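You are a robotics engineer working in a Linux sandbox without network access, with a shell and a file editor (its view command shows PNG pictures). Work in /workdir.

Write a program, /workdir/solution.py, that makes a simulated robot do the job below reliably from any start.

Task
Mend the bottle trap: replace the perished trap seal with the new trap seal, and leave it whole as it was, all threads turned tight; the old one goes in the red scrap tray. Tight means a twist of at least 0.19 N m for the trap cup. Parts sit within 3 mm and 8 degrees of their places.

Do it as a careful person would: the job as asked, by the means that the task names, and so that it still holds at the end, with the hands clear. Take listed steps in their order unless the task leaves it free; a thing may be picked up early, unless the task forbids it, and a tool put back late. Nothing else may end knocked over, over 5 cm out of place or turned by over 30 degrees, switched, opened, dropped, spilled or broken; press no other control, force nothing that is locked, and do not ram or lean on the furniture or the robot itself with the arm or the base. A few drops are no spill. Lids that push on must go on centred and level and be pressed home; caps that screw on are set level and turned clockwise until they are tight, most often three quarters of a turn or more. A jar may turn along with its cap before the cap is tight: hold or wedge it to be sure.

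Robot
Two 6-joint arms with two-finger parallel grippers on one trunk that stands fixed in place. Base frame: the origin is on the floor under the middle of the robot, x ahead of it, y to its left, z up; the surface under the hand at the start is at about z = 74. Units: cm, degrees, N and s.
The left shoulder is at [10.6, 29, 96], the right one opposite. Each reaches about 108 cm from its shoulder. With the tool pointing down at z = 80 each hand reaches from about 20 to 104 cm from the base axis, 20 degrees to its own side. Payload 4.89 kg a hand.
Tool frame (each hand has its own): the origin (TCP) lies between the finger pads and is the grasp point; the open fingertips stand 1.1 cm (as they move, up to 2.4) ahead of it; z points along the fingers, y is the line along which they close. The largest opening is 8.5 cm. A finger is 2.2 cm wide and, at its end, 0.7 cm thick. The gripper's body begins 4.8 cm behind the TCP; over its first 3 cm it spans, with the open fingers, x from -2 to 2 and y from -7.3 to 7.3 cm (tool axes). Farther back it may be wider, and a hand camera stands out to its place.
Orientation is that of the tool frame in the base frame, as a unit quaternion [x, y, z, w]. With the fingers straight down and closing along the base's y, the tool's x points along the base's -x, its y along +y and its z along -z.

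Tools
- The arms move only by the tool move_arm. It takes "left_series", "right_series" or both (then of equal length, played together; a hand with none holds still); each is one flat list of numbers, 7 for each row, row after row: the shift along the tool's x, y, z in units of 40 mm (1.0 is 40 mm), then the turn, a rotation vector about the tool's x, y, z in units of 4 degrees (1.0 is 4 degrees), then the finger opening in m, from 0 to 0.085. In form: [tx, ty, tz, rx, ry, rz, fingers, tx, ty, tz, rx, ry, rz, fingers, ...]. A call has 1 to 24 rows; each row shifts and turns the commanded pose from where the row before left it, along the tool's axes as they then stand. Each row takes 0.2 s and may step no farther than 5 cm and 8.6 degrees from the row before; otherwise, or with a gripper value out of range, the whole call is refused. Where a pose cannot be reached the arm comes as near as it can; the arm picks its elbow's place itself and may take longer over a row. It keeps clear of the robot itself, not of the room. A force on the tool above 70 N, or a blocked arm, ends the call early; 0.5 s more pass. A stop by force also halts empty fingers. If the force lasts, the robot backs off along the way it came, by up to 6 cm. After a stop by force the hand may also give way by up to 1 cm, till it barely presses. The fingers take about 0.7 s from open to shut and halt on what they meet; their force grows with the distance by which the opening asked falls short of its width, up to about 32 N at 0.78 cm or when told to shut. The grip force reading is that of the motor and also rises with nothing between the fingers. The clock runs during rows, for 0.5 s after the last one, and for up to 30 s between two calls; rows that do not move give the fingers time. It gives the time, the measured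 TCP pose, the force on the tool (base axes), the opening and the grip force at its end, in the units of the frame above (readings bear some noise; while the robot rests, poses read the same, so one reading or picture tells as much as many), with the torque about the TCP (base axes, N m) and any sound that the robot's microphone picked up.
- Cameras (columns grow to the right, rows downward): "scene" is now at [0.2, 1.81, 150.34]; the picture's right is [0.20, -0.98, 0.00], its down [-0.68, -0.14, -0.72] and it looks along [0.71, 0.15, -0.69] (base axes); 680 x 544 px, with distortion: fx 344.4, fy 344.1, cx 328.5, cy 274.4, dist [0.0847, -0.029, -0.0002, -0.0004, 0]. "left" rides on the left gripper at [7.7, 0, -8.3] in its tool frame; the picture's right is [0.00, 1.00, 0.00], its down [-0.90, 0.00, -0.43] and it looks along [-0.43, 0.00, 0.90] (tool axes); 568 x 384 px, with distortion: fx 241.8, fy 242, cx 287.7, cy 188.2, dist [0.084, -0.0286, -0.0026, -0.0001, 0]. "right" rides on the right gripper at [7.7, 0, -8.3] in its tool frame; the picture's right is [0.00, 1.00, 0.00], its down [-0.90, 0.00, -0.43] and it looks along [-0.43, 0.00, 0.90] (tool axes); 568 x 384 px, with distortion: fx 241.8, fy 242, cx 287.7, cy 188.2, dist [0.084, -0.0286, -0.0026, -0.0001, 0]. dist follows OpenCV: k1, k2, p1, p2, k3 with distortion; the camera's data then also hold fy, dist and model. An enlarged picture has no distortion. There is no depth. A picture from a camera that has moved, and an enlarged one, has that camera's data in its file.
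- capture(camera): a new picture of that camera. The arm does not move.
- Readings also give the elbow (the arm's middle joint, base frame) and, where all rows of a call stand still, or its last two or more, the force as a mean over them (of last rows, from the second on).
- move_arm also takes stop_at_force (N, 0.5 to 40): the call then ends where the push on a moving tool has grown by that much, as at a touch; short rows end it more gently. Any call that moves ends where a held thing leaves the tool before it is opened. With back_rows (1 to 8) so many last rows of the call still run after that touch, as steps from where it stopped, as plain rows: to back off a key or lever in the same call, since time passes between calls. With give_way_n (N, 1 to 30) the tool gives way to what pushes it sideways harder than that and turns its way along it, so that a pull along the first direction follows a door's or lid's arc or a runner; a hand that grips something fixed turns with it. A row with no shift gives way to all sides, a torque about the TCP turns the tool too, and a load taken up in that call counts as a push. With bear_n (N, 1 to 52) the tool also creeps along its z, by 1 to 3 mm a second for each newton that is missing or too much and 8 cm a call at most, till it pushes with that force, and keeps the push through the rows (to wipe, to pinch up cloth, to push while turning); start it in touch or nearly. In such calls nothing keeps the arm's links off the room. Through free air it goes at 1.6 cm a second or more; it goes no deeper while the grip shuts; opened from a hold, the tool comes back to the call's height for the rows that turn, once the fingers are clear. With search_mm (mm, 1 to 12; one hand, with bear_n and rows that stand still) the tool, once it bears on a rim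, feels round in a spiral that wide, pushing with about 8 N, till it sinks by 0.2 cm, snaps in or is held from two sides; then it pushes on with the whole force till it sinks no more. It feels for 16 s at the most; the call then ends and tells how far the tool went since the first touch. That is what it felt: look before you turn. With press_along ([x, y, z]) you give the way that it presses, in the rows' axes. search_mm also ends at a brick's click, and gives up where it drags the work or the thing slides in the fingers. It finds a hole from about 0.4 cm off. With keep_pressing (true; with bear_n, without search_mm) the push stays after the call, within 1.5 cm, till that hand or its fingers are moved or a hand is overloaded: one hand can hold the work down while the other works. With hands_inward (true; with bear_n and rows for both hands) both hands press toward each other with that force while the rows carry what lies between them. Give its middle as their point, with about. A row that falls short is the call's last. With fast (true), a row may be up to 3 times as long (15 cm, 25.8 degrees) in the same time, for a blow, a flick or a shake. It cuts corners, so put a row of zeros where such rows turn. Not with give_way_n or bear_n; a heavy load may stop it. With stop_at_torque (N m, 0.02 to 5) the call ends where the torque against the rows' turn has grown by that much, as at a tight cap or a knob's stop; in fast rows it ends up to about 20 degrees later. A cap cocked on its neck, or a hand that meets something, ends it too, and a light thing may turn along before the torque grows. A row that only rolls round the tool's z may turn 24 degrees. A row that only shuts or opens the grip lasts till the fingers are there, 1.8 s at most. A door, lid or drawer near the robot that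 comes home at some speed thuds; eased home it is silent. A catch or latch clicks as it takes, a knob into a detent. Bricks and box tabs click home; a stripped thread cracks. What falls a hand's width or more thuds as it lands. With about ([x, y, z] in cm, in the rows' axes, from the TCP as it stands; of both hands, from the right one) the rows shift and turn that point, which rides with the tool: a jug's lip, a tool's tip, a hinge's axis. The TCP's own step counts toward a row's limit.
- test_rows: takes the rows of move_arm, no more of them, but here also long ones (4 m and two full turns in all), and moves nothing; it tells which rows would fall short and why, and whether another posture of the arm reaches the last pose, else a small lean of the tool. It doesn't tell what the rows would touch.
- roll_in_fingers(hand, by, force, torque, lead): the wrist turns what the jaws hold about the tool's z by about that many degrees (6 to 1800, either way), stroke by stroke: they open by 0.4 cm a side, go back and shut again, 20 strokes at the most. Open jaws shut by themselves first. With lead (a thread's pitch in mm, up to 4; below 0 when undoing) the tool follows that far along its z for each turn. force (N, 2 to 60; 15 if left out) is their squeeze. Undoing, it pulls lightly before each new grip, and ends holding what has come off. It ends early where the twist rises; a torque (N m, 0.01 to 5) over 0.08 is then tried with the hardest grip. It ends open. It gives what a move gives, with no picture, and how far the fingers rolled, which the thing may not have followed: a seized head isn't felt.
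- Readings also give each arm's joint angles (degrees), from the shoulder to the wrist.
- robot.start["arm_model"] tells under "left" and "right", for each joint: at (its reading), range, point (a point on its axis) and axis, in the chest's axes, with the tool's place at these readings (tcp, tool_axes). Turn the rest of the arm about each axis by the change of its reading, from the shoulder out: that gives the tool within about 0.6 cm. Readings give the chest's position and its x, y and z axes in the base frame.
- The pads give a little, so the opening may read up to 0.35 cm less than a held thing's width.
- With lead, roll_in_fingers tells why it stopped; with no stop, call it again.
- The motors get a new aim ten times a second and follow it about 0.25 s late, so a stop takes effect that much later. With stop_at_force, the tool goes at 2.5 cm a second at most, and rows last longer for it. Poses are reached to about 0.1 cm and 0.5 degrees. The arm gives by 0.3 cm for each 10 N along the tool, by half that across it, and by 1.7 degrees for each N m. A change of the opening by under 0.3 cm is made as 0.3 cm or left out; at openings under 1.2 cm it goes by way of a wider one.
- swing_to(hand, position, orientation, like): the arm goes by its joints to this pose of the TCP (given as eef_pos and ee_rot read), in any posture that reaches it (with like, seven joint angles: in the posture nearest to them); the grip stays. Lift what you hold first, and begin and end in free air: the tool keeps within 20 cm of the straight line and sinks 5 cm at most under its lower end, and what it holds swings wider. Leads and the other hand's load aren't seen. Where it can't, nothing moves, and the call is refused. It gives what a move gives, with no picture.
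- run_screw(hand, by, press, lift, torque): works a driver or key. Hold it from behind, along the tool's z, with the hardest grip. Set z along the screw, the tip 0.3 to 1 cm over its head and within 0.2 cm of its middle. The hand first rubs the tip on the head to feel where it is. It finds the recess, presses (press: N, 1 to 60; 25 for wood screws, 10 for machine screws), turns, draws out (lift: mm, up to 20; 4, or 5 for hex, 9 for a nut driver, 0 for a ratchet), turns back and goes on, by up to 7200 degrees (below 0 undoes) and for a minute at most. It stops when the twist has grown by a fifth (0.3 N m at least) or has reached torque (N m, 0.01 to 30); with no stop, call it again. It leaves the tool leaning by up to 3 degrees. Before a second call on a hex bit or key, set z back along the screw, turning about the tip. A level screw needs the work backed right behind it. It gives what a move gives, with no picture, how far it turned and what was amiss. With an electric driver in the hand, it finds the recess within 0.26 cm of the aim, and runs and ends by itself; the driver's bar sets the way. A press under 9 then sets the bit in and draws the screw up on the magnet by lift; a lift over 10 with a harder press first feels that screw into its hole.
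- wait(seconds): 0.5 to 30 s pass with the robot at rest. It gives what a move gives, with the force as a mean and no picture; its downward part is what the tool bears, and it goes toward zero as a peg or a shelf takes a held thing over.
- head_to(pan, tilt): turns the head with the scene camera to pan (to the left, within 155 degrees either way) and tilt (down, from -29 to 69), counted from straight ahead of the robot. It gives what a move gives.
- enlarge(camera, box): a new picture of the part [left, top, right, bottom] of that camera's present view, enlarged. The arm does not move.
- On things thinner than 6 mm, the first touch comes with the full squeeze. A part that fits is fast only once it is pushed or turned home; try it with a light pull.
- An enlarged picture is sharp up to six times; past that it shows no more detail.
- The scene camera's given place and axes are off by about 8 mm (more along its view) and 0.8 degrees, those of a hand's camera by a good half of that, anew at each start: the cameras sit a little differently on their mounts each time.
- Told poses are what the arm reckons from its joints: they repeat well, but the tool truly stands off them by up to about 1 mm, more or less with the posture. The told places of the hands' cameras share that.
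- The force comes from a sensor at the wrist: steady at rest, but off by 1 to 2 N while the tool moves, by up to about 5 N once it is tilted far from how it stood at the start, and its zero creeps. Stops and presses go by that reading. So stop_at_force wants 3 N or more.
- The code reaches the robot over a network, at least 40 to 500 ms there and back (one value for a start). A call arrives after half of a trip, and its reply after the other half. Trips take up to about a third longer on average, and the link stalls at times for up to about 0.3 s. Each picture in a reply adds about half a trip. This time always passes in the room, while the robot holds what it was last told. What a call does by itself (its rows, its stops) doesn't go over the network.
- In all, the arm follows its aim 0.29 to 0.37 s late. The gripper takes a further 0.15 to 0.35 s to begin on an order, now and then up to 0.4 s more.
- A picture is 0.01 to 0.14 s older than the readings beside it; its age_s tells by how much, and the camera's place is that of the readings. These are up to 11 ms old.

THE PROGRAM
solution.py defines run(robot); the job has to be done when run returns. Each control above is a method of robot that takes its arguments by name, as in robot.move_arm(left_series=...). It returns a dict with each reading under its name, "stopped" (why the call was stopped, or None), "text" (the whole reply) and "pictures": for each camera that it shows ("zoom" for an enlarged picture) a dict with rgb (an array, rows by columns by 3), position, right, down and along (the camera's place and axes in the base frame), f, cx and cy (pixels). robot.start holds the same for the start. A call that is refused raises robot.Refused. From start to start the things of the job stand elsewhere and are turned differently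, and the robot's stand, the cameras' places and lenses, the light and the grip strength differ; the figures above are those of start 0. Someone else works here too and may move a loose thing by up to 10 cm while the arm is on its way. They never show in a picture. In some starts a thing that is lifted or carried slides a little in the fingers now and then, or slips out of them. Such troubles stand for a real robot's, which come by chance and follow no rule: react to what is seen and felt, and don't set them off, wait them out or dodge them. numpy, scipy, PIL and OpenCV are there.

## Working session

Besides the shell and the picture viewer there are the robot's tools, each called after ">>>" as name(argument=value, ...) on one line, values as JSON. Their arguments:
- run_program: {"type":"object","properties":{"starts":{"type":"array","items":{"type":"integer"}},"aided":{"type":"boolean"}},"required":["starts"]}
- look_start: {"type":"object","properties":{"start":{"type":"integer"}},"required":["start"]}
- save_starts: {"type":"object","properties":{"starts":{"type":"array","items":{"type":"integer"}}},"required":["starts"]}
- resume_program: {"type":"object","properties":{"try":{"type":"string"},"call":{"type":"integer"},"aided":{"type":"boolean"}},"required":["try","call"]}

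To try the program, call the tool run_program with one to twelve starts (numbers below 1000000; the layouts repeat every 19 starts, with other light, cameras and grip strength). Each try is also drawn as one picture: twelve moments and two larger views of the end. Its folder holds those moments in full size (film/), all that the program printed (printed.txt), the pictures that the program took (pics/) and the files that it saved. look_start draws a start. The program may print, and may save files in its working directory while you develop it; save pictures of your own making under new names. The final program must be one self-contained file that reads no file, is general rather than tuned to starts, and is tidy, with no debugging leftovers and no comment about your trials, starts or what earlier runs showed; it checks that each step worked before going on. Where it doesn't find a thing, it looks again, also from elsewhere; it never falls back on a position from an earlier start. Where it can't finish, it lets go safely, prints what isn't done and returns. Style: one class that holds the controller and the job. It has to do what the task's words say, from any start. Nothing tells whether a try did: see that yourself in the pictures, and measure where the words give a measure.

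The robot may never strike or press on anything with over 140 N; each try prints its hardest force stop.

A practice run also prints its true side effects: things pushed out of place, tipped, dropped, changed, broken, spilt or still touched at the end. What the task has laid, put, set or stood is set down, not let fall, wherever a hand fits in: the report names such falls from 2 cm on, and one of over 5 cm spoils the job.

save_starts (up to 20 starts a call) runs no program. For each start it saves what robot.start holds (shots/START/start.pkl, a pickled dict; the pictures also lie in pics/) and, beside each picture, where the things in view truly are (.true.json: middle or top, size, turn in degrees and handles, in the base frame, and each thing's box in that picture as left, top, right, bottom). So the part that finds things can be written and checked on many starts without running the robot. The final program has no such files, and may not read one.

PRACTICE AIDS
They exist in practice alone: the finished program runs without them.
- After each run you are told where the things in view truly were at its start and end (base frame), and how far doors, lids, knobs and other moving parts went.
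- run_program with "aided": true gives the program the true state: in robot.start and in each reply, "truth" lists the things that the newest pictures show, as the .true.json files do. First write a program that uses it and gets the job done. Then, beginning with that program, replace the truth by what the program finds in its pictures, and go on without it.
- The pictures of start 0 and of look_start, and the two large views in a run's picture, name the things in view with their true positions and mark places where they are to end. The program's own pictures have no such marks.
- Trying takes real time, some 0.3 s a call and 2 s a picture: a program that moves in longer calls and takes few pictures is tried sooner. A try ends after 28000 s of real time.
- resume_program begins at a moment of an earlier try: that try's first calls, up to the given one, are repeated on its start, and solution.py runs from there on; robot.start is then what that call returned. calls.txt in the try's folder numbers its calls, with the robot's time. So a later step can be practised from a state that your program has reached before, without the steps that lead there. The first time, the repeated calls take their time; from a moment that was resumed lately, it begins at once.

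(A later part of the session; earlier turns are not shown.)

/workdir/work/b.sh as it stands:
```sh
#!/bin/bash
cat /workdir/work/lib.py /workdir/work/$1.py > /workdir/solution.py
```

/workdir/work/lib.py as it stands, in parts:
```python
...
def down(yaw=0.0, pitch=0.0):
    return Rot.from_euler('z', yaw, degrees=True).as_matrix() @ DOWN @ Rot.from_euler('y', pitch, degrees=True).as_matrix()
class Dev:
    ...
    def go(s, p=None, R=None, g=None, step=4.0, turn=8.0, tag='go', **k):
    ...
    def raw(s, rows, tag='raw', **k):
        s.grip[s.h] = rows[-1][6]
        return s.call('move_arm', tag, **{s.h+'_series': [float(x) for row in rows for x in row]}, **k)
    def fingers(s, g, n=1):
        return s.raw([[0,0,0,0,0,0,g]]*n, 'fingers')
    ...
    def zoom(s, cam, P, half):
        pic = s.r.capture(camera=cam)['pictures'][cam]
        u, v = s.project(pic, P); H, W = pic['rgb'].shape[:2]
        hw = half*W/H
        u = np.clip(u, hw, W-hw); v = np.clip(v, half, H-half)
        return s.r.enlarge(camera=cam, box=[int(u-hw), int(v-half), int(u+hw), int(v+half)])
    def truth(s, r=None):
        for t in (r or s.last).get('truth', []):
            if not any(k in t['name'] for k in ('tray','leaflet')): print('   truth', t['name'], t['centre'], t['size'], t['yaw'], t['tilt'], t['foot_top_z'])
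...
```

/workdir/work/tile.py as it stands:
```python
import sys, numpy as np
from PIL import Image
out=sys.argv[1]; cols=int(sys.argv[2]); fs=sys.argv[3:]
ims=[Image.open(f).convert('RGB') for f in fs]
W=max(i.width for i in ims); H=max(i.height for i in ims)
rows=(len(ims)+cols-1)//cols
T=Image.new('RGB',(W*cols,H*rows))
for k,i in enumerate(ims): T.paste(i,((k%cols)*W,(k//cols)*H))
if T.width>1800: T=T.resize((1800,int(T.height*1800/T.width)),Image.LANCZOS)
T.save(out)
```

>>> resume_program(try="006_start1", call=61, aided=true)

```text
start 1: the program ran to its end; ended at 184 s after 32 calls; force stops 0; side effects: none; picture: runs/007_start1/film.png
truly, at the start (base frame, cm): new trap seal middle [54.4, -6.5, 74.4], turned 73.0 degrees; trap cup middle [58.5, 5.0, 84.7], turned -90.0 degrees; red scrap tray top [61.5, -22.0, 74.4], turned -90.0 degrees; scrap tray middle [61.5, -22.0, 75.2], turned -90.0 degrees; leaflet middle [80.7, -2.7, 87.3], turned -92.0 degrees
truly, at the end (base frame, cm): new trap seal middle [54.4, -6.5, 74.4], turned 73.0 degrees; hair sieve middle [57.9, 22.1, 75.9], turned -90.0 degrees; trap cup middle [48.0, 22.0, 77.3], turned 126.0 degrees; perished trap seal middle [58.5, 5.0, 83.2], turned -90.0 degrees; red scrap tray top [61.5, -22.0, 74.4], turned -90.0 degrees; scrap tray middle [61.5, -22.0, 75.2], turned -90.0 degrees; leaflet middle [80.7, -2.7, 87.3], turned -92.0 degrees
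0.8] -90.0 0 [82.8, 83.6]
go t 165.3 p [58.49, 5.03, 86.67] yaw 0.2 z [ 0.006  0.002 -1.   ] F [-0.4, 0.1, 0.6] T [-0.01, -0.05, 0.01] w 6.05 0.0 stop 
fingers t 166.7 p [58.49, 5.04, 86.68] yaw 0.2 z [ 0.006  0.002 -1.   ] F [0.2, 0.0, 0.1] T [-0.01, 0.03, 0.0] w 3.89 7.6 stop 
   truth new trap seal [54.4, -6.5, 74.4] [4.7, 4.7, 0.8] 73.0 0 [74.0, 74.8]
   truth hair sieve [58.5, 5.0, 85.6] [4.7, 4.7, 3.9] -90.0 0 [83.6, 87.5]
   truth trap cup [48.0, 22.0, 77.3] [5.7, 5.7, 6.6] 126.0 0 [74.0, 80.6]
   truth perished trap seal [58.5, 5.0, 83.2] [4.7, 4.7, 0.8] -90.0 0 [82.8, 83.6]
go t 170.8 p [58.45, 5.05, 93.08] yaw -0.3 z [-0.002  0.002 -1.   ] F [-0.6, -0.1, -0.1] T [0.02, -0.09, -0.01] w 3.89 7.0 stop 
   truth new trap seal [54.4, -6.5, 74.4] [4.7, 4.7, 0.8] 73.0 0 [74.0, 74.8]
   truth hair sieve [58.5, 5.1, 92.0] [4.7, 4.7, 3.9] -90.0 1 [90.0, 93.9]
   truth trap cup [48.0, 22.0, 77.3] [5.7, 5.7, 6.6] 126.0 0 [74.0, 80.6]
   truth perished trap seal [58.5, 5.0, 83.2] [4.7, 4.7, 0.8] -90.0 0 [82.8, 83.6]
go t 173.3 p [58.02, 22.02, 92.91] yaw -0.3 z [-0.002 -0.01  -1.   ] F [-0.2, 0.0, -0.2] T [0.01, -0.05, 0.01] w 3.89 7.2 stop 
   truth new trap seal [54.4, -6.5, 74.4] [4.7, 4.7, 0.8] 73.0 0 [74.0, 74.8]
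   truth hair sieve [58.0, 22.0, 91.8] [4.7, 4.7, 3.9] -90.0 1 [89.8, 93.8]
   truth trap cup [48.0, 22.0, 77.3] [5.7, 5.7, 6.6] 126.0 0 [74.0, 80.6]
   truth perished trap seal [58.5, 5.0, 83.2] [4.7, 4.7, 0.8] -90.0 0 [82.8, 83.6]
go t 175.6 p [57.96, 22.06, 80.01] yaw -0.5 z [-0.002 -0.004 -1.   ] F [0.1, -0.1, -0.5] T [0.02, 0.02, 0.01] w 3.89 7.6 stop 
go t 178.0 p [57.96, 22.09, 76.99] yaw -0.5 z [-0.002 -0.004 -1.   ] F [0.0, 0.0, -0.2] T [0.0, 0.0, 0.01] w 3.89 7.4 stop stopped in row 8 (left hand): the force on the tool changed by as much as was asked; the c
fingers t 180.0 p [57.97, 22.1, 77.02] yaw -0.5 z [-0.002 -0.004 -1.   ] F [0.0, -0.1, 0.1] T [0.01, 0.0, 0.0] w 8.52 0.0 stop 
go t 181.7 p [57.98, 22.01, 92.99] yaw 0.2 z [-0.002 -0.004 -1.   ] F [0.5, -0.2, -0.3] T [0.03, 0.09, -0.01] w 8.52 0.1 stop 
go t 183.5 p [58.5, 4.92, 92.86] yaw -0.3 z [ 0.     0.008 -1.   ] F [-0.2, -0.2, 0.3] T [0.02, -0.01, 0.0] w 8.52 0.0 stop 
   truth new trap seal [54.4, -6.5, 74.4] [4.7, 4.7, 0.8] 73.0 0 [74.0, 74.8]
   truth hair sieve [57.9, 22.1, 75.9] [4.7, 4.7, 3.9] -90.0 0 [74.0, 77.9]
   truth trap cup [48.0, 22.0, 77.3] [5.7, 5.7, 6.6] 126.0 0 [74.0, 80.6]
   truth perished trap seal [58.5, 5.0, 83.2] [4.7, 4.7, 0.8] -90.0 0 [82.8, 83.6]
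```

```bash
cd /workdir; grep -v truth runs/007_start1/printed.txt | head -12 | cut -c1-170; ls runs/007_start1/pics | grep zoom.png;  tail -33 runs/007_start1/calls.txt | tr '\n' ';'; python3 work/tile.py work/t.png 3 $(ls runs/007_start1/pics/*zoom.png | sed -n '1,3p;5,7p')
```

```text
go t 144.4 p [58.52, 5.01, 98.91] yaw 70.5 z [ 0.004  0.005 -1.   ] F [0.3, 0.2, -1.1] T [-0.02, 0.03, 0.0] w 5.35 33.7 stop 
go t 147.0 p [58.51, 5.02, 99.03] yaw -0.2 z [-0.004  0.    -1.   ] F [-0.3, -0.5, -1.3] T [0.07, -0.04, 0.0] w 5.33 33.0 stop 
go t 149.6 p [48.0, 22.03, 98.98] yaw -0.3 z [-0.004 -0.002 -1.   ] F [0.2, 0.5, -0.7] T [-0.06, 0.04, 0.01] w 5.33 33.0 stop 
go t 151.2 p [47.98, 22.0, 83.07] yaw -0.3 z [-0.002  0.    -1.   ] F [0.0, 0.1, -0.5] T [-0.02, 0.01, 0.0] w 5.33 32.5 stop 
go t 153.9 p [48.06, 21.99, 79.51] yaw -0.3 z [-0.004  0.    -1.   ] F [0.4, 0.2, 0.2] T [-0.01, 0.06, 0.01] w 5.33 33.0 stop stopped in row 10 (left hand): the force on 
fingers t 155.3 p [48.06, 21.99, 79.51] yaw -0.3 z [-0.004  0.    -1.   ] F [0.4, 0.3, -0.1] T [-0.02, 0.06, 0.01] w 8.52 0.1 stop 
go t 157.2 p [47.95, 22.01, 98.03] yaw 0.2 z [-0.002 -0.002 -1.   ] F [0.6, -0.2, -0.2] T [0.04, 0.08, -0.01] w 8.52 0.0 stop 
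go t 159.4 p [58.44, 5.02, 97.93] yaw 0.2 z [ 0.  0. -1.] F [0.0, 0.5, -0.5] T [-0.06, 0.0, 0.0] w 8.52 0.0 stop 
go t 161.3 p [58.55, 4.95, 92.99] yaw -0.3 z [-0.002  0.002 -1.   ] F [0.1, 0.0, -0.6] T [0.0, 0.01, 0.01] w 6.05 0.0 stop 
go t 165.3 p [58.49, 5.03, 86.67] yaw 0.2 z [ 0.006  0.002 -1.   ] F [-0.4, 0.1, 0.6] T [-0.01, -0.05, 0.01] w 6.05 0.0 stop 
fingers t 166.7 p [58.49, 5.04, 86.68] yaw 0.2 z [ 0.006  0.002 -1.   ] F [0.2, 0.0, 0.1] T [-0.01, 0.03, 0.0] w 3.89 7.6 stop 
go t 170.8 p [58.45, 5.05, 93.08] yaw -0.3 z [-0.002  0.002 -1.   ] F [-0.6, -0.1, -0.1] T [0.02, -0.09, -0.01] w 3.89 7.0 stop 
078_zoom.png
082_zoom.png
092_zoom.png
095_zoom.png
099_zoom.png
103_zoom.png
106_zoom.png
114_zoom.png
61 141.4 s enlarge;62 144.4 s move_arm;63 147.0 s move_arm;64 147.2 s capture;65 147.6 s enlarge;66 149.6 s move_arm;67 151.2 s move_arm;68 153.9 s move_arm;69 155.3 s move_arm;70 157.2 s move_arm;71 159.4 s move_arm;72 159.6 s capture;73 160.0 s enlarge;74 161.3 s move_arm;75 161.5 s capture;76 161.8 s enlarge;77 165.3 s move_arm;78 166.7 s move_arm;79 166.9 s capture;80 167.3 s enlarge;81 170.8 s move_arm;82 171.0 s capture;83 171.4 s enlarge;84 173.3 s move_arm;85 173.5 s capture;86 173.8 s enlarge;87 175.6 s move_arm;88 178.0 s move_arm;89 180.0 s move_arm;90 181.7 s move_arm;91 183.5 s move_arm;92 183.7 s capture;93 184.0 s enlarge;
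```

View /workdir/work/t.png

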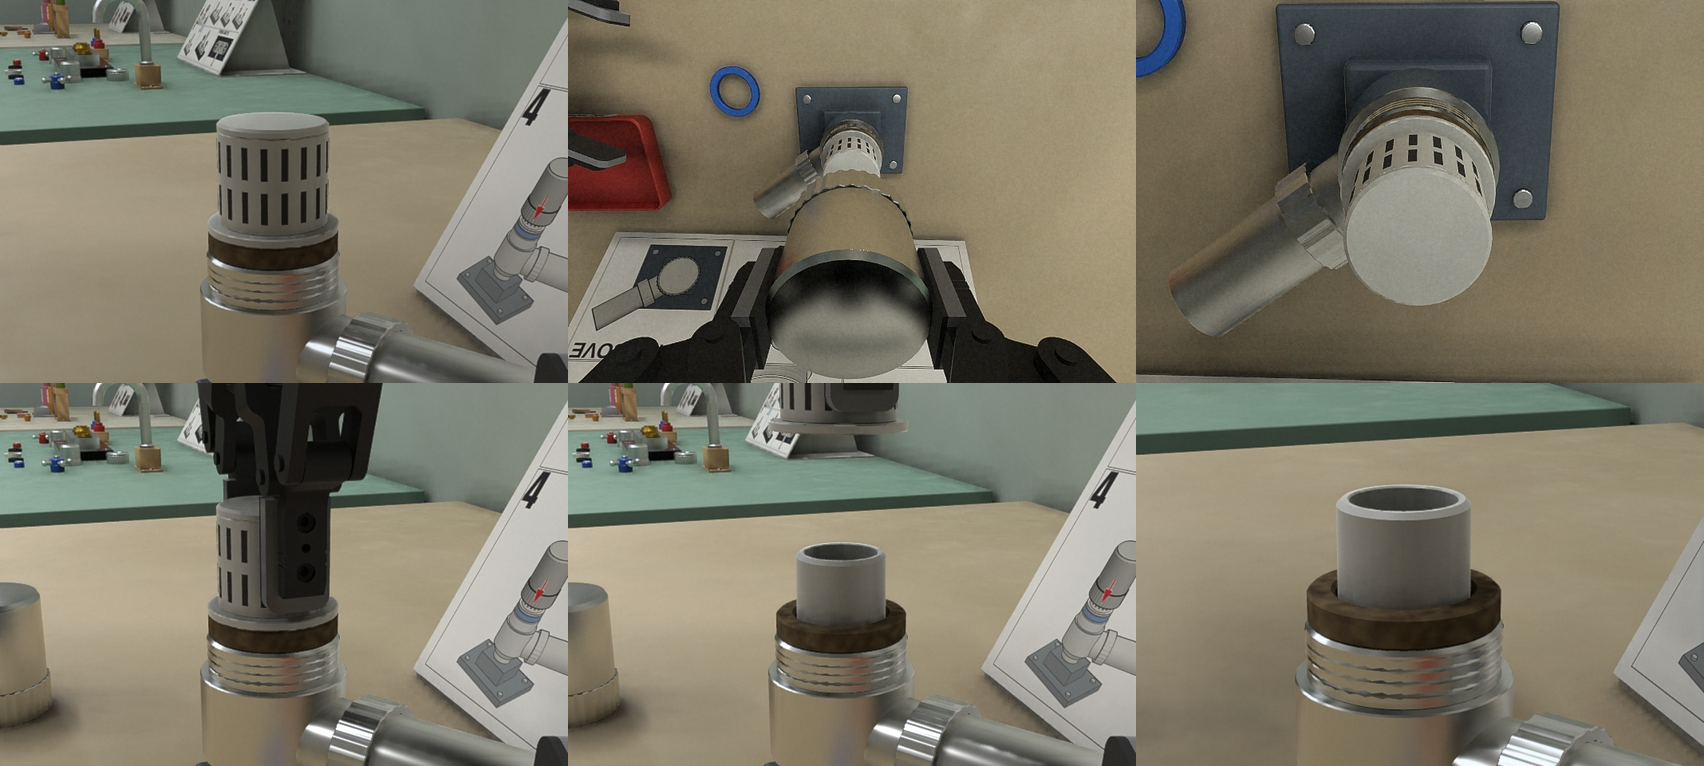

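```bash
cd /workdir; cat > work/e5.py <<'EOF'
def run(robot):
    d = Dev(robot); e = Dev(robot, 'right')
    C = np.array([58.5, 5.0])
    d.go([44, 8, 93], down(0))
    for g in (0.085, 0.07, 0.06, 0.054, 0.046, 0.04, 0.02, 0.0):
        d.go([44, 8, 77.5], down(0), g=g); d.fingers(g)
        d.go([44, 8, 74.5], down(0), step=0.2, stop_at_force=3, tag='touch %.3f' % g)
    d.go([44, 8, 93], down(0), g=0.06)
    d.go([*C, 93], down(0), g=0.06)
    d.go([*C, 85.1], down(0), step=1, stop_at_force=5)
    d.fingers(0.043)
    d.truth(d.zoom('right', [*C, 84], 40))
    d.truth(d.zoom('left', [*C, 83], 100))
    r = d.go([*C, 92], down(0), step=0.5, stop_at_force=20)
    d.truth(d.zoom('right', [*C, 86], 60))
    d.truth(d.zoom('left', [*C, 90], 150))
EOF
work/b.sh e5
```

```text
(no output)
```

>>> resume_program(try="007_start1", call=93, aided=true)

```text
start 1: the program ran to its end; ended at 244 s after 38 calls; force stops 0; side effects: none; picture: runs/008_start1/film.png
truly, at the start (base frame, cm): new trap seal middle [54.4, -6.5, 74.4], turned 73.0 degrees; trap cup middle [58.5, 5.0, 84.7], turned -90.0 degrees; red scrap tray top [61.5, -22.0, 74.4], turned -90.0 degrees; scrap tray middle [61.5, -22.0, 75.2], turned -90.0 degrees; leaflet middle [80.7, -2.7, 87.3], turned -92.0 degrees
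truly, at the end (base frame, cm): new trap seal middle [54.4, -6.5, 74.4], turned 73.0 degrees; hair sieve middle [58.0, 22.1, 75.9], turned -90.0 degrees; trap cup middle [48.0, 22.0, 77.3], turned 127.0 degrees; perished trap seal middle [58.5, 4.9, 83.2], turned -90.0 degrees; red scrap tray top [61.5, -22.0, 74.4], turned -90.0 degrees; scrap tray middle [61.5, -22.0, 75.2], turned -90.0 degrees; leaflet middle [80.7, -2.7, 87.3], turned -92.0 degrees
stop stopped in row 7 (left hand): the force on the tool changed by as much as was asked; the c
go t 226.7 p [44.02, 8.02, 77.47] yaw 0.3 z [ 0.  0. -1.] F [0.2, -0.3, -0.2] T [0.04, 0.03, 0.0] w 0.0 25.1 stop 
fingers t 227.7 p [44.02, 8.02, 77.47] yaw 0.3 z [ 0.  0. -1.] F [0.0, -0.4, -0.1] T [0.07, 0.0, 0.0] w 0.0 24.7 stop 
touch 0.000 t 229.9 p [44.03, 8.01, 76.43] yaw 0.3 z [ 0.  0. -1.] F [-0.1, 0.1, 0.3] T [-0.05, 0.0, 0.0] w 0.0 24.9 stop stopped in row 8 (left hand): the force on the tool changed by as much as was asked; the c
go t 231.7 p [43.94, 8.0, 93.0] yaw -0.1 z [-0.004 -0.002 -1.   ] F [0.2, -0.3, 0.2] T [0.05, 0.02, -0.01] w 6.05 0.0 stop 
go t 233.4 p [58.52, 4.87, 92.95] yaw -0.1 z [ 0.  0. -1.] F [0.1, 0.4, 0.5] T [-0.08, 0.01, 0.0] w 6.05 0.2 stop 
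go t 237.3 p [58.58, 5.1, 85.16] yaw -0.1 z [ 0.004 -0.002 -1.   ] F [0.3, -0.2, -0.1] T [0.03, 0.05, 0.01] w 6.05 0.1 stop 
fingers t 238.7 p [58.57, 5.09, 85.17] yaw -0.1 z [ 0.004  0.008 -1.   ] F [0.4, -0.3, 0.1] T [0.04, 0.06, 0.01] w 4.68 10.5 stop 
   truth new trap seal [54.4, -6.5, 74.4] [4.7, 4.7, 0.8] 73.0 0 [74.0, 74.8]
   truth hair sieve [58.0, 22.1, 75.9] [4.7, 4.7, 3.9] -90.0 0 [74.0, 77.9]
   truth trap cup [48.0, 22.0, 77.3] [5.7, 5.7, 6.6] 127.0 0 [74.0, 80.6]
   truth perished trap seal [58.5, 5.1, 83.2] [4.7, 4.7, 0.8] -90.0 0 [82.8, 83.6]
   truth new trap seal [54.4, -6.5, 74.4] [4.7, 4.7, 0.8] 73.0 0 [74.0, 74.8]
   truth hair sieve [58.0, 22.1, 75.9] [4.7, 4.7, 3.9] -90.0 0 [74.0, 77.9]
   truth trap cup [48.0, 22.0, 77.3] [5.7, 5.7, 6.6] 127.0 0 [74.0, 80.6]
   truth perished trap seal [58.5, 5.1, 83.2] [4.7, 4.7, 0.8] -90.0 0 [82.8, 83.6]
go t 242.3 p [58.51, 5.12, 89.09] yaw -0.1 z [ 0.004 -0.002 -1.   ] F [-0.3, -0.2, 0.3] T [0.03, -0.05, -0.01] w 4.32 0.0 stop stopped in row 9 (left hand): the held thing left the tool; the commanded pose is now the 
   truth new trap seal [54.4, -6.5, 74.4] [4.7, 4.7, 0.8] 73.0 0 [74.0, 74.8]
   truth hair sieve [58.0, 22.1, 75.9] [4.7, 4.7, 3.9] -90.0 0 [74.0, 77.9]
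   truth trap cup [48.0, 22.0, 77.3] [5.7, 5.7, 6.6] 127.0 0 [74.0, 80.6]
   truth perished trap seal [58.5, 4.9, 83.2] [4.7, 4.7, 0.8] -90.0 0 [82.8, 83.6]
   truth new trap seal [54.4, -6.5, 74.4] [4.7, 4.7, 0.8] 73.0 0 [74.0, 74.8]
   truth hair sieve [58.0, 22.1, 75.9] [4.7, 4.7, 3.9] -90.0 0 [74.0, 77.9]
   truth trap cup [48.0, 22.0, 77.3] [5.7, 5.7, 6.6] 127.0 0 [74.0, 80.6]
   truth perished trap seal [58.5, 4.9, 83.2] [4.7, 4.7, 0.8] -90.0 0 [82.8, 83.6]
```

```bash
cd /workdir; grep touch runs/008_start1/printed.txt | cut -c1-150; tail -14 runs/008_start1/calls.txt | tr '\n' ';'; python3 work/tile.py work/t.png 2 $(ls runs/008_start1/pics/*zoom.png | tail -4)
```

```text
touch 0.085 t 193.5 p [44.05, 7.93, 75.11] yaw -0.2 z [-0.002  0.    -1.   ] F [0.1, 0.0, 0.3] T [-0.01, 0.02, 0.01] w 8.52 0.1 stop stopped in row 15
touch 0.070 t 199.2 p [43.97, 7.97, 75.63] yaw -0.2 z [ 0.  0. -1.] F [0.0, 0.2, 0.9] T [-0.02, 0.0, 0.02] w 7.03 0.3 stop stopped in row 11 (left han
touch 0.060 t 204.7 p [43.97, 8.01, 75.91] yaw -0.2 z [ 0.002 -0.    -1.   ] F [0.5, -0.1, 0.6] T [0.0, 0.05, 0.0] w 6.05 0.1 stop stopped in row 11 (
touch 0.054 t 210.0 p [44.01, 8.01, 76.04] yaw 0.3 z [ 0.  0. -1.] F [0.4, 0.1, 1.1] T [-0.01, 0.02, 0.0] w 5.45 0.1 stop stopped in row 9 (left hand)
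touch 0.046 t 215.1 p [44.01, 8.01, 76.18] yaw -0.2 z [ 0.  0. -1.] F [0.7, -0.3, 1.3] T [0.04, 0.06, -0.01] w 4.63 0.1 stop stopped in row 9 (left ha
touch 0.040 t 220.1 p [44.04, 8.01, 76.27] yaw 0.3 z [ 0.  0. -1.] F [0.9, -0.3, 0.7] T [0.05, 0.11, 0.01] w 4.03 0.0 stop stopped in row 8 (left hand
touch 0.020 t 225.0 p [44.04, 8.01, 76.44] yaw -0.2 z [ 0.  0. -1.] F [0.3, -0.1, -0.2] T [0.02, 0.05, 0.02] w 2.04 0.1 stop stopped in row 7 (left ha
touch 0.000 t 229.9 p [44.03, 8.01, 76.43] yaw 0.3 z [ 0.  0. -1.] F [-0.1, 0.1, 0.3] T [-0.05, 0.0, 0.0] w 0.0 24.9 stop stopped in row 8 (left hand)
118 229.9 s move_arm;119 231.7 s move_arm;120 233.4 s move_arm;121 237.3 s move_arm;122 238.7 s move_arm;123 238.9 s capture;124 239.3 s enlarge;125 239.6 s capture;126 239.9 s enlarge;127 242.3 s move_arm;128 242.5 s capture;129 242.9 s enlarge;130 243.2 s capture;131 243.5 s enlarge;
```

View /workdir/work/t.png

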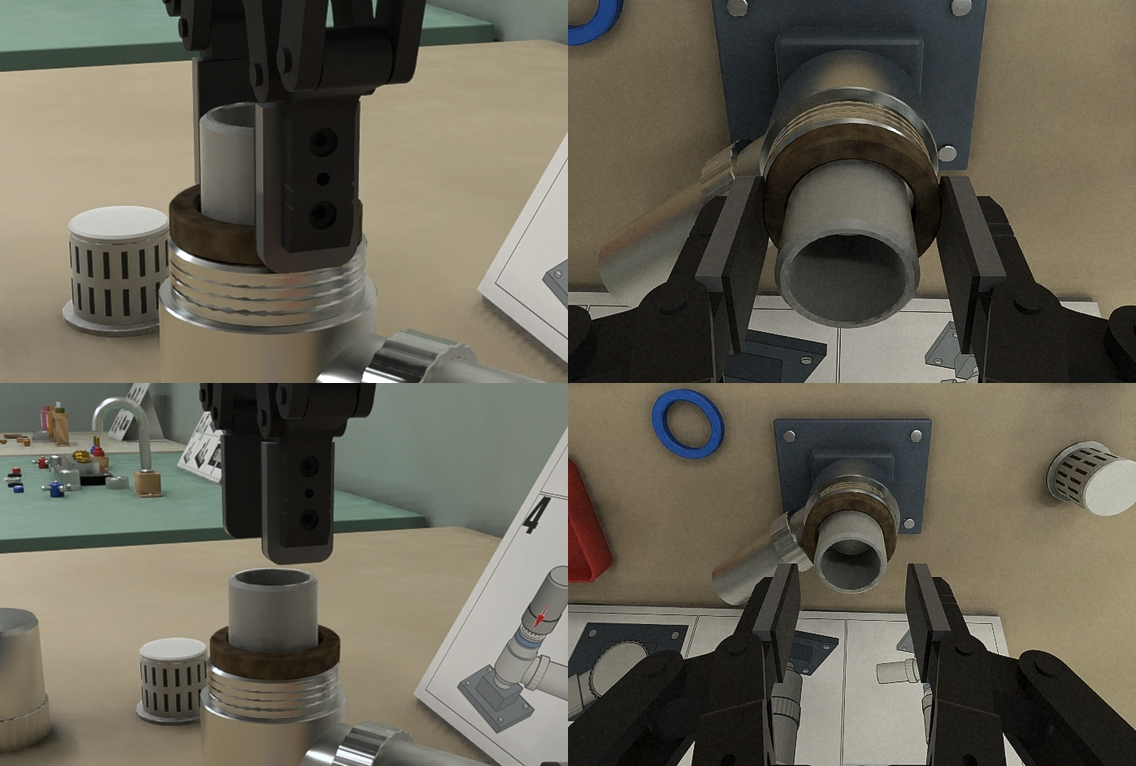

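```bash
cd /workdir; cat > work/e6.py <<'EOF'
def run(robot):
    d = Dev(robot); e = Dev(robot, 'right')
    C = np.array([58.5, 5.0])
    for g in (0.043, 0.041, 0.0):
        d.fingers(0.06)
        d.go([*C, 85.1], down(0), step=1, stop_at_force=5)
        d.fingers(g)
        for k in range(8):
            r = d.raw([[0,0,-0.08,0,0,0,g]]*2+[[0,0,0,0,0,0,g]]*2, 'lift')
            print([ (t['centre'], t['size'], t['tilt']) for t in robot.capture(camera='right')['truth'] if 'perished' in t['name']])
            if r['stopped']: break
        if not r['stopped']: break
    d.truth(d.zoom('right', [*C, 86], 60))
    d.truth(d.zoom('left', [*C, 90], 150))
EOF
work/b.sh e6
```

```text
(no output)
```

>>> resume_program(try="008_start1", call=131, aided=true)

```text
start 1: the program ran to its end; ended at 296 s after 47 calls; force stops 1, the hardest at 70 N; side effects: hk seal old is still touched; picture: runs/009_start1/film.png
truly, at the start (base frame, cm): new trap seal middle [54.4, -6.5, 74.4], turned 73.0 degrees; trap cup middle [58.5, 5.0, 84.7], turned -90.0 degrees; red scrap tray top [61.5, -22.0, 74.4], turned -90.0 degrees; scrap tray middle [61.5, -22.0, 75.2], turned -90.0 degrees; leaflet middle [80.7, -2.7, 87.3], turned -92.0 degrees
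truly, at the end (base frame, cm): new trap seal middle [54.4, -6.5, 74.4], turned 73.0 degrees; hair sieve middle [58.0, 22.1, 75.9], turned -90.0 degrees; trap cup middle [48.0, 22.0, 77.3], turned 127.0 degrees; perished trap seal middle [58.5, 5.0, 85.9], turned -90.0 degrees; red scrap tray top [61.5, -22.0, 74.4], turned -90.0 degrees; scrap tray middle [61.5, -22.0, 75.2], turned -90.0 degrees; leaflet middle [80.7, -2.7, 87.3], turned -92.0 degrees
-0.004 -0.002 -1.   ] F [0.0, -0.1, 1.9] T [0.0, 0.01, -0.01] w 4.2 1.5 stop stopped in row 4 (left hand): the held thing left the tool; the commanded pose is now the 
[([58.6, 5.0, 86.0], [4.7, 4.7, 0.8], 0)]
fingers t 275.3 p [58.5, 4.99, 88.42] yaw -0.1 z [-0.006 -0.002 -1.   ] F [-0.1, 0.0, -0.2] T [-0.01, -0.01, -0.01] w 6.05 0.0 stop 
go t 277.4 p [58.52, 4.98, 85.07] yaw -0.1 z [ 0.002 -0.002 -1.   ] F [0.0, 0.3, 0.2] T [-0.04, 0.0, 0.01] w 6.05 0.1 stop 
fingers t 279.7 p [58.53, 4.98, 85.09] yaw -0.1 z [ 0.002 -0.002 -1.   ] F [-0.1, 0.4, 0.2] T [-0.05, -0.01, 0.01] w 4.68 34.9 stop 
lift t 281.3 p [58.5, 4.99, 85.73] yaw -0.1 z [ 0.002 -0.002 -1.   ] F [0.1, -0.3, -0.8] T [0.05, 0.01, -0.01] w 4.68 34.7 stop 
[([58.4, 5.0, 83.9], [4.7, 4.7, 0.8], 0)]
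lift t 283.3 p [58.52, 4.98, 86.33] yaw -0.1 z [ 0.002 -0.002 -1.   ] F [0.4, 0.5, 0.2] T [-0.08, 0.05, 0.0] w 4.68 34.8 stop 
[([58.5, 5.0, 84.5], [4.7, 4.7, 0.8], 0)]
lift t 285.2 p [58.49, 4.98, 87.05] yaw -0.1 z [ 0.002 -0.002 -1.   ] F [0.3, 0.1, -0.3] T [0.0, 0.05, -0.01] w 4.68 34.4 stop 
[([58.5, 5.0, 85.2], [4.7, 4.7, 0.8], 0)]
lift t 287.8 p [58.52, 5.01, 87.66] yaw -0.1 z [ 0.004 -0.002 -1.   ] F [0.4, 0.5, -0.1] T [-0.09, 0.05, -0.01] w 4.51 33.2 stop 
[([58.5, 5.0, 85.8], [4.7, 4.7, 0.8], 0)]
lift t 290.4 p [58.55, 5.0, 87.81] yaw -0.7 z [ 0.  0. -1.] F [4.4, -2.0, -13.8] T [0.03, -0.08, -0.52] w 4.25 31.4 stop 
[([58.5, 5.0, 85.8], [4.7, 4.7, 0.8], 0)]
lift t 292.3 p [58.55, 5.0, 87.85] yaw -0.5 z [-0.002  0.    -1.   ] F [4.0, -3.2, -26.3] T [0.01, -0.16, -0.29] w 4.2 30.5 stop 
[([58.5, 5.0, 85.9], [4.7, 4.7, 0.8], 0)]
lift t 294.0 p [58.55, 5.0, 87.9] yaw -0.5 z [ 0.004  0.002 -1.   ] F [3.4, -0.5, -7.0] T [-0.1, -0.05, -0.05] w 4.2 31.2 stop stopped in row 4 (left hand): the force on the tool passed its limit at 70 N (the readings
[([58.5, 5.0, 85.9], [4.7, 4.7, 0.8], 0)]
   truth new trap seal [54.4, -6.5, 74.4] [4.7, 4.7, 0.8] 73.0 0 [74.0, 74.8]
   truth hair sieve [58.0, 22.1, 75.9] [4.7, 4.7, 3.9] -90.0 0 [74.0, 77.9]
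   truth trap cup [48.0, 22.0, 77.3] [5.7, 5.7, 6.6] 127.0 0 [74.0, 80.6]
   truth perished trap seal [58.5, 5.0, 85.9] [4.7, 4.7, 0.8] -90.0 0 [85.5, 86.3]
   truth new trap seal [54.4, -6.5, 74.4] [4.7, 4.7, 0.8] 73.0 0 [74.0, 74.8]
   truth hair sieve [58.0, 22.1, 75.9] [4.7, 4.7, 3.9] -90.0 0 [74.0, 77.9]
   truth trap cup [48.0, 22.0, 77.3] [5.7, 5.7, 6.6] 127.0 0 [74.0, 80.6]
   truth perished trap seal [58.5, 5.0, 85.9] [4.7, 4.7, 0.8] -90.0 0 [85.5, 86.3]
```

```bash
cd /workdir; grep -v truth runs/009_start1/printed.txt | head -32 | cut -c1-170;  python3 work/tile.py work/t.png 2 $(ls runs/009_start1/pics/*zoom.png | tail -2)
```

```text
fingers t 245.1 p [58.51, 5.12, 89.09] yaw -0.1 z [ 0.004 -0.002 -1.   ] F [-0.3, -0.1, 0.1] T [0.01, -0.03, -0.01] w 6.05 0.0 stop 
go t 247.5 p [58.51, 4.93, 85.05] yaw -0.1 z [ 0.004 -0.    -1.   ] F [0.3, 0.6, -0.1] T [-0.08, 0.04, 0.0] w 6.05 0.1 stop 
fingers t 249.3 p [58.52, 4.93, 85.06] yaw -0.1 z [ 0.004 -0.002 -1.   ] F [0.2, 0.4, 0.1] T [-0.06, 0.04, 0.02] w 4.68 11.2 stop 
lift t 250.9 p [58.51, 4.96, 85.72] yaw -0.1 z [ 0.004 -0.002 -1.   ] F [-0.2, 0.2, -0.1] T [-0.03, -0.03, 0.0] w 4.68 11.4 stop 
[([58.5, 5.0, 83.9], [4.7, 4.7, 0.8], 0)]
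lift t 252.9 p [58.5, 4.93, 86.34] yaw -0.1 z [ 0.004 -0.002 -1.   ] F [0.0, 0.4, 0.2] T [-0.07, 0.01, -0.01] w 4.68 10.7 stop 
[([58.5, 5.0, 84.5], [4.7, 4.7, 0.8], 0)]
lift t 254.8 p [58.51, 4.93, 87.01] yaw -0.1 z [ 0.004 -0.002 -1.   ] F [0.2, 0.0, 0.1] T [0.01, 0.04, -0.01] w 4.68 10.5 stop 
[([58.5, 5.0, 85.2], [4.7, 4.7, 0.8], 0)]
lift t 256.8 p [58.5, 4.94, 87.64] yaw -0.1 z [ 0.004 -0.002 -1.   ] F [0.5, 0.4, 0.3] T [-0.05, 0.07, -0.01] w 4.68 10.2 stop 
[([58.5, 5.0, 85.8], [4.7, 4.7, 0.8], 0)]
lift t 258.5 p [58.51, 4.99, 88.25] yaw -0.1 z [ 0.004 -0.002 -1.   ] F [-0.2, -0.3, -0.1] T [0.06, -0.02, -0.01] w 4.32 0.0 stop stopped in row 4 (left hand): the held t
[([58.5, 5.1, 83.2], [4.7, 4.7, 0.8], 0)]
fingers t 260.4 p [58.51, 4.98, 88.24] yaw -0.1 z [ 0.004 -0.002 -1.   ] F [-0.1, -0.4, 0.1] T [0.07, -0.02, -0.01] w 6.05 0.1 stop 
go t 262.5 p [58.44, 5.01, 85.13] yaw -0.1 z [ 0.004 -0.002 -1.   ] F [0.8, 0.2, 0.4] T [-0.01, 0.11, 0.01] w 6.05 0.1 stop 
fingers t 263.9 p [58.45, 5.02, 85.14] yaw -0.1 z [-0.006  0.    -1.   ] F [0.0, 0.2, 0.0] T [-0.02, 0.0, 0.0] w 4.68 17.6 stop 
lift t 265.5 p [58.51, 5.01, 85.79] yaw -0.1 z [-0.006  0.    -1.   ] F [1.0, -0.1, 0.5] T [0.02, 0.14, 0.0] w 4.68 17.1 stop 
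[([58.6, 5.0, 83.9], [4.7, 4.7, 0.8], 1)]
lift t 267.5 p [58.49, 5.02, 86.41] yaw -0.1 z [-0.006  0.    -1.   ] F [0.5, -0.4, -0.7] T [0.07, 0.07, -0.01] w 4.68 17.6 stop 
[([58.6, 5.0, 84.5], [4.7, 4.7, 0.8], 1)]
lift t 269.4 p [58.49, 5.01, 87.04] yaw -0.1 z [-0.006  0.    -1.   ] F [0.5, -0.2, -0.1] T [0.03, 0.06, 0.0] w 4.68 17.0 stop 
[([58.6, 5.0, 85.1], [4.7, 4.7, 0.8], 1)]
lift t 271.4 p [58.48, 5.04, 87.67] yaw -0.1 z [-0.006  0.    -1.   ] F [0.6, 0.6, -0.1] T [-0.08, 0.08, -0.01] w 4.68 17.0 stop 
[([58.6, 5.0, 85.8], [4.7, 4.7, 0.8], 1)]
lift t 273.6 p [58.5, 4.99, 88.41] yaw -0.1 z [-0.004 -0.002 -1.   ] F [0.0, -0.1, 1.9] T [0.0, 0.01, -0.01] w 4.2 1.5 stop stopped in row 4 (left hand): the held thing l
[([58.6, 5.0, 86.0], [4.7, 4.7, 0.8], 0)]
fingers t 275.3 p [58.5, 4.99, 88.42] yaw -0.1 z [-0.006 -0.002 -1.   ] F [-0.1, 0.0, -0.2] T [-0.01, -0.01, -0.01] w 6.05 0.0 stop 
go t 277.4 p [58.52, 4.98, 85.07] yaw -0.1 z [ 0.002 -0.002 -1.   ] F [0.0, 0.3, 0.2] T [-0.04, 0.0, 0.01] w 6.05 0.1 stop 
fingers t 279.7 p [58.53, 4.98, 85.09] yaw -0.1 z [ 0.002 -0.002 -1.   ] F [-0.1, 0.4, 0.2] T [-0.05, -0.01, 0.01] w 4.68 34.9 stop 
lift t 281.3 p [58.5, 4.99, 85.73] yaw -0.1 z [ 0.002 -0.002 -1.   ] F [0.1, -0.3, -0.8] T [0.05, 0.01, -0.01] w 4.68 34.7 stop 
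[([58.4, 5.0, 83.9], [4.7, 4.7, 0.8], 0)]
lift t 283.3 p [58.52, 4.98, 86.33] yaw -0.1 z [ 0.002 -0.002 -1.   ] F [0.4, 0.5, 0.2] T [-0.08, 0.05, 0.0] w 4.68 34.8 stop 
```

View /workdir/work/t.png

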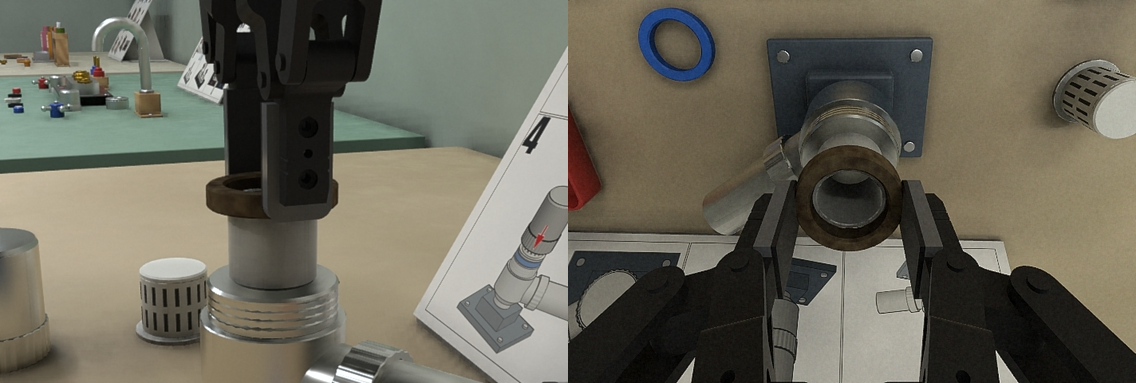

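```bash
cd /workdir; cat > work/e7.py <<'EOF'
def T(robot, name, cam='left'):
    return [(t['centre'], t['size'], t['tilt'], t['yaw']) for t in robot.capture(camera=cam)['truth'] if name in t['name']]
def run(robot):
    d = Dev(robot); e = Dev(robot, 'right')
    C = np.array([58.5, 5.0]); N = np.array([54.4, -6.5])
    e.go([45,-35,100], None)
    d.go([*C, 95], down(0), g=0.06)
    d.go([*N, 95], down(0), g=0.06)
    d.go([*N, 80], down(0), g=0.06)
    for g in (0.046, 0.045, 0.044, 0.042, 0.040, 0.036, 0.03, 0.02):
        d.fingers(0.056)
        d.go([*N, 76.55], down(0), step=1)
        d.fingers(g); d.fingers(g, 5)
        r = d.go([*N, 79], down(0), step=1)
        print('g', g, T(robot, 'new'))
        if g in (0.045, 0.042, 0.036, 0.02): d.zoom('left', [*N, 77], 80)
        d.go([*N, 76.55], down(0), step=1, stop_at_force=5)
EOF
work/b.sh e7
```

```text
(no output)
```

>>> resume_program(try="008_start1", call=131, aided=true)

```text
start 1: the program ran to its end; ended at 329 s after 68 calls; force stops 0; side effects: none; picture: runs/010_start1/film.png
truly, at the start (base frame, cm): new trap seal middle [54.4, -6.5, 74.4], turned 73.0 degrees; trap cup middle [58.5, 5.0, 84.7], turned -90.0 degrees; red scrap tray top [61.5, -22.0, 74.4], turned -90.0 degrees; scrap tray middle [61.5, -22.0, 75.2], turned -90.0 degrees; leaflet middle [80.7, -2.7, 87.3], turned -92.0 degrees
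truly, at the end (base frame, cm): new trap seal middle [63.5, -6.2, 74.4], turned 70.0 degrees; hair sieve middle [58.0, 22.1, 75.9], turned -90.0 degrees; trap cup middle [48.0, 22.0, 77.3], turned 127.0 degrees; perished trap seal middle [58.5, 4.9, 83.2], turned -90.0 degrees; red scrap tray top [61.5, -22.0, 74.4], turned -90.0 degrees; scrap tray middle [61.5, -22.0, 75.2], turned -90.0 degrees; leaflet middle [80.7, -2.7, 87.3], turned -92.0 degrees
0.01, 0.01] w 4.01 0.0 stop 
fingers t 300.4 p [54.37, -6.5, 76.56] yaw -0.1 z [-0.004  0.    -1.   ] F [-0.2, 0.2, 0.0] T [-0.03, -0.03, 0.0] w 5.59 0.1 stop 
go t 301.4 p [54.45, -6.47, 76.55] yaw -0.1 z [ 0.006 -0.    -1.   ] F [-0.3, 0.0, 0.6] T [0.0, -0.04, 0.0] w 5.59 0.1 stop 
fingers t 302.8 p [54.45, -6.48, 76.55] yaw -0.1 z [ 0.006 -0.    -1.   ] F [-0.2, -0.1, 0.4] T [0.02, -0.03, 0.01] w 3.6 0.0 stop 
fingers t 304.6 p [54.45, -6.48, 76.55] yaw -0.2 z [ 0.006 -0.    -1.   ] F [-0.2, 0.1, 0.5] T [-0.01, -0.02, 0.01] w 3.6 0.1 stop 
go t 306.1 p [54.42, -6.58, 78.98] yaw 0.5 z [-0.004 -0.    -1.   ] F [0.0, 0.4, -0.3] T [-0.06, -0.01, -0.01] w 3.6 0.1 stop 
g 0.036 [([63.5, -6.2, 74.4], [4.7, 4.7, 0.8], 0, 70.0)]
go t 308.9 p [54.37, -6.5, 76.57] yaw -0.1 z [-0.002  0.    -1.   ] F [0.2, -0.2, 0.2] T [0.02, 0.01, 0.02] w 3.6 0.1 stop 
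fingers t 310.4 p [54.32, -6.48, 76.54] yaw -0.1 z [ 0.004 -0.    -1.   ] F [0.3, 0.1, -0.2] T [-0.02, 0.03, 0.01] w 5.59 0.1 stop 
go t 311.4 p [54.46, -6.49, 76.59] yaw -0.1 z [-0.004  0.    -1.   ] F [0.2, 0.3, 0.0] T [-0.05, 0.02, -0.01] w 5.59 0.1 stop 
fingers t 312.8 p [54.48, -6.49, 76.6] yaw -0.1 z [-0.006  0.    -1.   ] F [0.4, 0.2, 0.0] T [-0.04, 0.06, 0.0] w 3.0 0.0 stop 
fingers t 314.6 p [54.48, -6.5, 76.6] yaw -0.1 z [-0.006  0.    -1.   ] F [0.4, 0.1, 0.1] T [-0.01, 0.04, 0.0] w 3.0 0.0 stop 
go t 316.1 p [54.35, -6.47, 78.98] yaw -0.1 z [ 0.004 -0.    -1.   ] F [0.4, 0.5, -0.2] T [-0.07, 0.06, -0.02] w 3.0 0.2 stop 
g 0.03 [([63.5, -6.2, 74.4], [4.7, 4.7, 0.8], 0, 70.0)]
go t 318.2 p [54.34, -6.54, 76.56] yaw -0.1 z [ 0.004 -0.    -1.   ] F [0.5, -0.2, 0.2] T [0.03, 0.06, 0.01] w 3.0 0.1 stop 
fingers t 319.8 p [54.45, -6.55, 76.54] yaw 0.3 z [ 0.004  0.    -1.   ] F [0.1, 0.2, 0.1] T [-0.04, 0.01, 0.01] w 5.59 0.0 stop 
go t 320.9 p [54.36, -6.45, 76.54] yaw -0.2 z [-0.006  0.    -1.   ] F [0.5, 0.1, 0.1] T [-0.01, 0.07, 0.0] w 5.59 0.0 stop 
fingers t 322.5 p [54.36, -6.45, 76.54] yaw -0.1 z [-0.006  0.    -1.   ] F [0.4, 0.3, 0.1] T [-0.04, 0.06, 0.01] w 1.99 0.0 stop 
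fingers t 324.3 p [54.36, -6.45, 76.54] yaw -0.1 z [-0.006  0.    -1.   ] F [0.3, 0.2, 0.0] T [-0.03, 0.03, 0.0] w 1.99 0.0 stop 
go t 325.7 p [54.41, -6.55, 79.01] yaw -0.2 z [ 0.004 -0.    -1.   ] F [1.0, 0.4, 0.0] T [-0.05, 0.13, 0.0] w 1.99 0.0 stop 
g 0.02 [([63.5, -6.2, 74.4], [4.7, 4.7, 0.8], 0, 70.0)]
go t 328.6 p [54.35, -6.51, 76.55] yaw 0.3 z [-0.006 -0.    -1.   ] F [0.1, 0.4, 0.0] T [-0.07, 0.01, 0.0] w 1.99 0.0 stop
```

```bash
cd /workdir; grep '^g ' runs/010_start1/printed.txt | head -3; sed -i 's/    d.go(\[\*N, 80\], down(0), g=0.06)/    d.go([*N, 82], down(0), g=0.06); print(T(robot,"new")); d.go([*N, 90]); N = np.array(T(robot,"new")[0][0][:2]); d.go([*N, 90], down(45)); d.go([*N, 80], down(45))/; s/76.55\], down(0)/76.3], down(45)/; s/79\], down(0)/79], down(45)/' work/e7.py; work/b.sh e7; cat work/e7.py
```

```text
g 0.046 [([63.5, -6.2, 74.4], [4.7, 4.7, 0.8], 0, 70.0)]
g 0.045 [([63.5, -6.2, 74.4], [4.7, 4.7, 0.8], 0, 70.0)]
g 0.044 [([63.5, -6.2, 74.4], [4.7, 4.7, 0.8], 0, 70.0)]
def T(robot, name, cam='left'):
    return [(t['centre'], t['size'], t['tilt'], t['yaw']) for t in robot.capture(camera=cam)['truth'] if name in t['name']]
def run(robot):
    d = Dev(robot); e = Dev(robot, 'right')
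    C = np.array([58.5, 5.0]); N = np.array([54.4, -6.5])
    e.go([45,-35,100], None)
    d.go([*C, 95], down(0), g=0.06)
    d.go([*N, 95], down(0), g=0.06)
    d.go([*N, 82], down(0), g=0.06); print(T(robot,"new")); d.go([*N, 90]); N = np.array(T(robot,"new")[0][0][:2]); d.go([*N, 90], down(45)); d.go([*N, 80], down(45))
    for g in (0.046, 0.045, 0.044, 0.042, 0.040, 0.036, 0.03, 0.02):
        d.fingers(0.056)
        d.go([*N, 76.3], down(45), step=1)
        d.fingers(g); d.fingers(g, 5)
        r = d.go([*N, 79], down(45), step=1)
        print('g', g, T(robot, 'new'))
        if g in (0.045, 0.042, 0.036, 0.02): d.zoom('left', [*N, 77], 80)
        d.go([*N, 76.3], down(45), step=1, stop_at_force=5)
```

>>> resume_program(try="008_start1", call=131, aided=true)

```text
start 1: the program ran to its end; ended at 335 s after 73 calls; force stops 0; side effects: none; picture: runs/011_start1/film.png
truly, at the start (base frame, cm): new trap seal middle [54.4, -6.5, 74.4], turned 73.0 degrees; trap cup middle [58.5, 5.0, 84.7], turned -90.0 degrees; red scrap tray top [61.5, -22.0, 74.4], turned -90.0 degrees; scrap tray middle [61.5, -22.0, 75.2], turned -90.0 degrees; leaflet middle [80.7, -2.7, 87.3], turned -92.0 degrees
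truly, at the end (base frame, cm): new trap seal middle [63.5, -6.2, 74.4], turned 70.0 degrees; hair sieve middle [58.0, 22.1, 75.9], turned -90.0 degrees; trap cup middle [48.0, 22.0, 77.3], turned 127.0 degrees; perished trap seal middle [58.5, 4.9, 83.2], turned -90.0 degrees; red scrap tray top [61.5, -22.0, 74.4], turned -90.0 degrees; scrap tray middle [61.5, -22.0, 75.2], turned -90.0 degrees; leaflet middle [80.7, -2.7, 87.3], turned -92.0 degrees
[-0.2, 0.2, 0.3] T [-0.02, -0.05, 0.01] w 5.59 0.1 stop 
go t 307.3 p [54.44, -6.47, 76.31] yaw 44.9 z [-0.002 -0.001 -1.   ] F [-0.3, 0.4, 0.2] T [-0.04, -0.04, 0.01] w 5.59 0.1 stop 
fingers t 308.9 p [54.43, -6.58, 76.32] yaw 44.9 z [-0.001 -0.003 -1.   ] F [0.3, -0.1, 0.6] T [-0.07, 0.0, 0.01] w 3.65 0.3 stop 
fingers t 310.7 p [54.43, -6.58, 76.32] yaw 44.9 z [-0.001 -0.003 -1.   ] F [0.2, 0.0, 0.8] T [-0.08, 0.0, 0.01] w 3.65 0.2 stop 
go t 312.1 p [54.41, -6.44, 78.95] yaw 44.9 z [-0.002 -0.001 -1.   ] F [0.2, 0.4, 0.5] T [-0.04, 0.03, 0.0] w 3.6 0.0 stop 
g 0.036 [([63.5, -6.2, 74.4], [4.7, 4.7, 0.8], 0, 70.0)]
go t 315.0 p [54.36, -6.43, 76.34] yaw 44.9 z [-0.002 -0.001 -1.   ] F [-0.4, -0.2, 0.8] T [0.06, -0.03, 0.01] w 3.6 0.0 stop 
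fingers t 316.6 p [54.36, -6.43, 76.34] yaw 44.9 z [-0.002 -0.001 -1.   ] F [-0.2, -0.5, 0.0] T [0.07, -0.03, 0.0] w 5.59 0.1 stop 
go t 317.7 p [54.38, -6.54, 76.34] yaw 44.9 z [-0.002 -0.001 -1.   ] F [-0.2, -0.3, 0.0] T [0.05, -0.03, -0.01] w 5.59 0.0 stop 
fingers t 319.1 p [54.39, -6.54, 76.39] yaw 44.9 z [-0.001 -0.003 -1.   ] F [0.2, 0.4, 3.0] T [-0.03, 0.04, 0.01] w 3.0 0.0 stop 
fingers t 320.9 p [54.39, -6.54, 76.39] yaw 44.9 z [-0.001 -0.003 -1.   ] F [0.2, 0.4, 3.0] T [-0.03, 0.05, 0.01] w 3.0 0.0 stop 
go t 322.3 p [54.42, -6.49, 78.87] yaw 44.9 z [-0.001  0.008 -1.   ] F [-0.3, 0.1, -0.5] T [-0.02, -0.04, -0.01] w 3.0 0.1 stop 
g 0.03 [([63.5, -6.2, 74.4], [4.7, 4.7, 0.8], 0, 70.0)]
go t 324.5 p [54.41, -6.52, 76.4] yaw 45.4 z [-0.002 -0.001 -1.   ] F [0.4, -0.2, 1.6] T [0.02, 0.08, 0.01] w 3.0 0.1 stop 
fingers t 326.1 p [54.42, -6.52, 76.3] yaw 45.4 z [-0.002 -0.001 -1.   ] F [0.2, 0.1, 0.7] T [-0.01, 0.02, 0.01] w 5.59 0.0 stop 
go t 327.2 p [54.41, -6.52, 76.31] yaw 44.9 z [ 0.009 -0.001 -1.   ] F [0.2, 0.0, 0.6] T [0.01, 0.02, 0.01] w 5.59 0.0 stop 
fingers t 328.8 p [54.39, -6.52, 76.45] yaw 44.9 z [ 0.007 -0.001 -1.   ] F [-0.7, 0.7, 3.2] T [0.03, 0.03, -0.02] w 2.04 0.3 stop 
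fingers t 330.6 p [54.39, -6.52, 76.45] yaw 44.9 z [ 0.007 -0.001 -1.   ] F [-0.8, 0.7, 3.0] T [0.0, 0.02, -0.01] w 2.04 1.0 stop 
go t 332.0 p [54.39, -6.49, 78.86] yaw 44.9 z [-0.003  0.001 -1.   ] F [0.3, 0.4, -0.1] T [-0.07, 0.03, 0.01] w 1.99 0.0 stop 
g 0.02 [([63.5, -6.2, 74.4], [4.7, 4.7, 0.8], 0, 70.0)]
go t 335.2 p [54.41, -6.51, 76.45] yaw 44.9 z [-0.003  0.001 -1.   ] F [0.1, 0.0, 1.0] T [0.04, 0.01, 0.01] w 1.99 0.1 stop stopped in row 3 (left hand): the force on the tool changed by as much as was asked; the c
```

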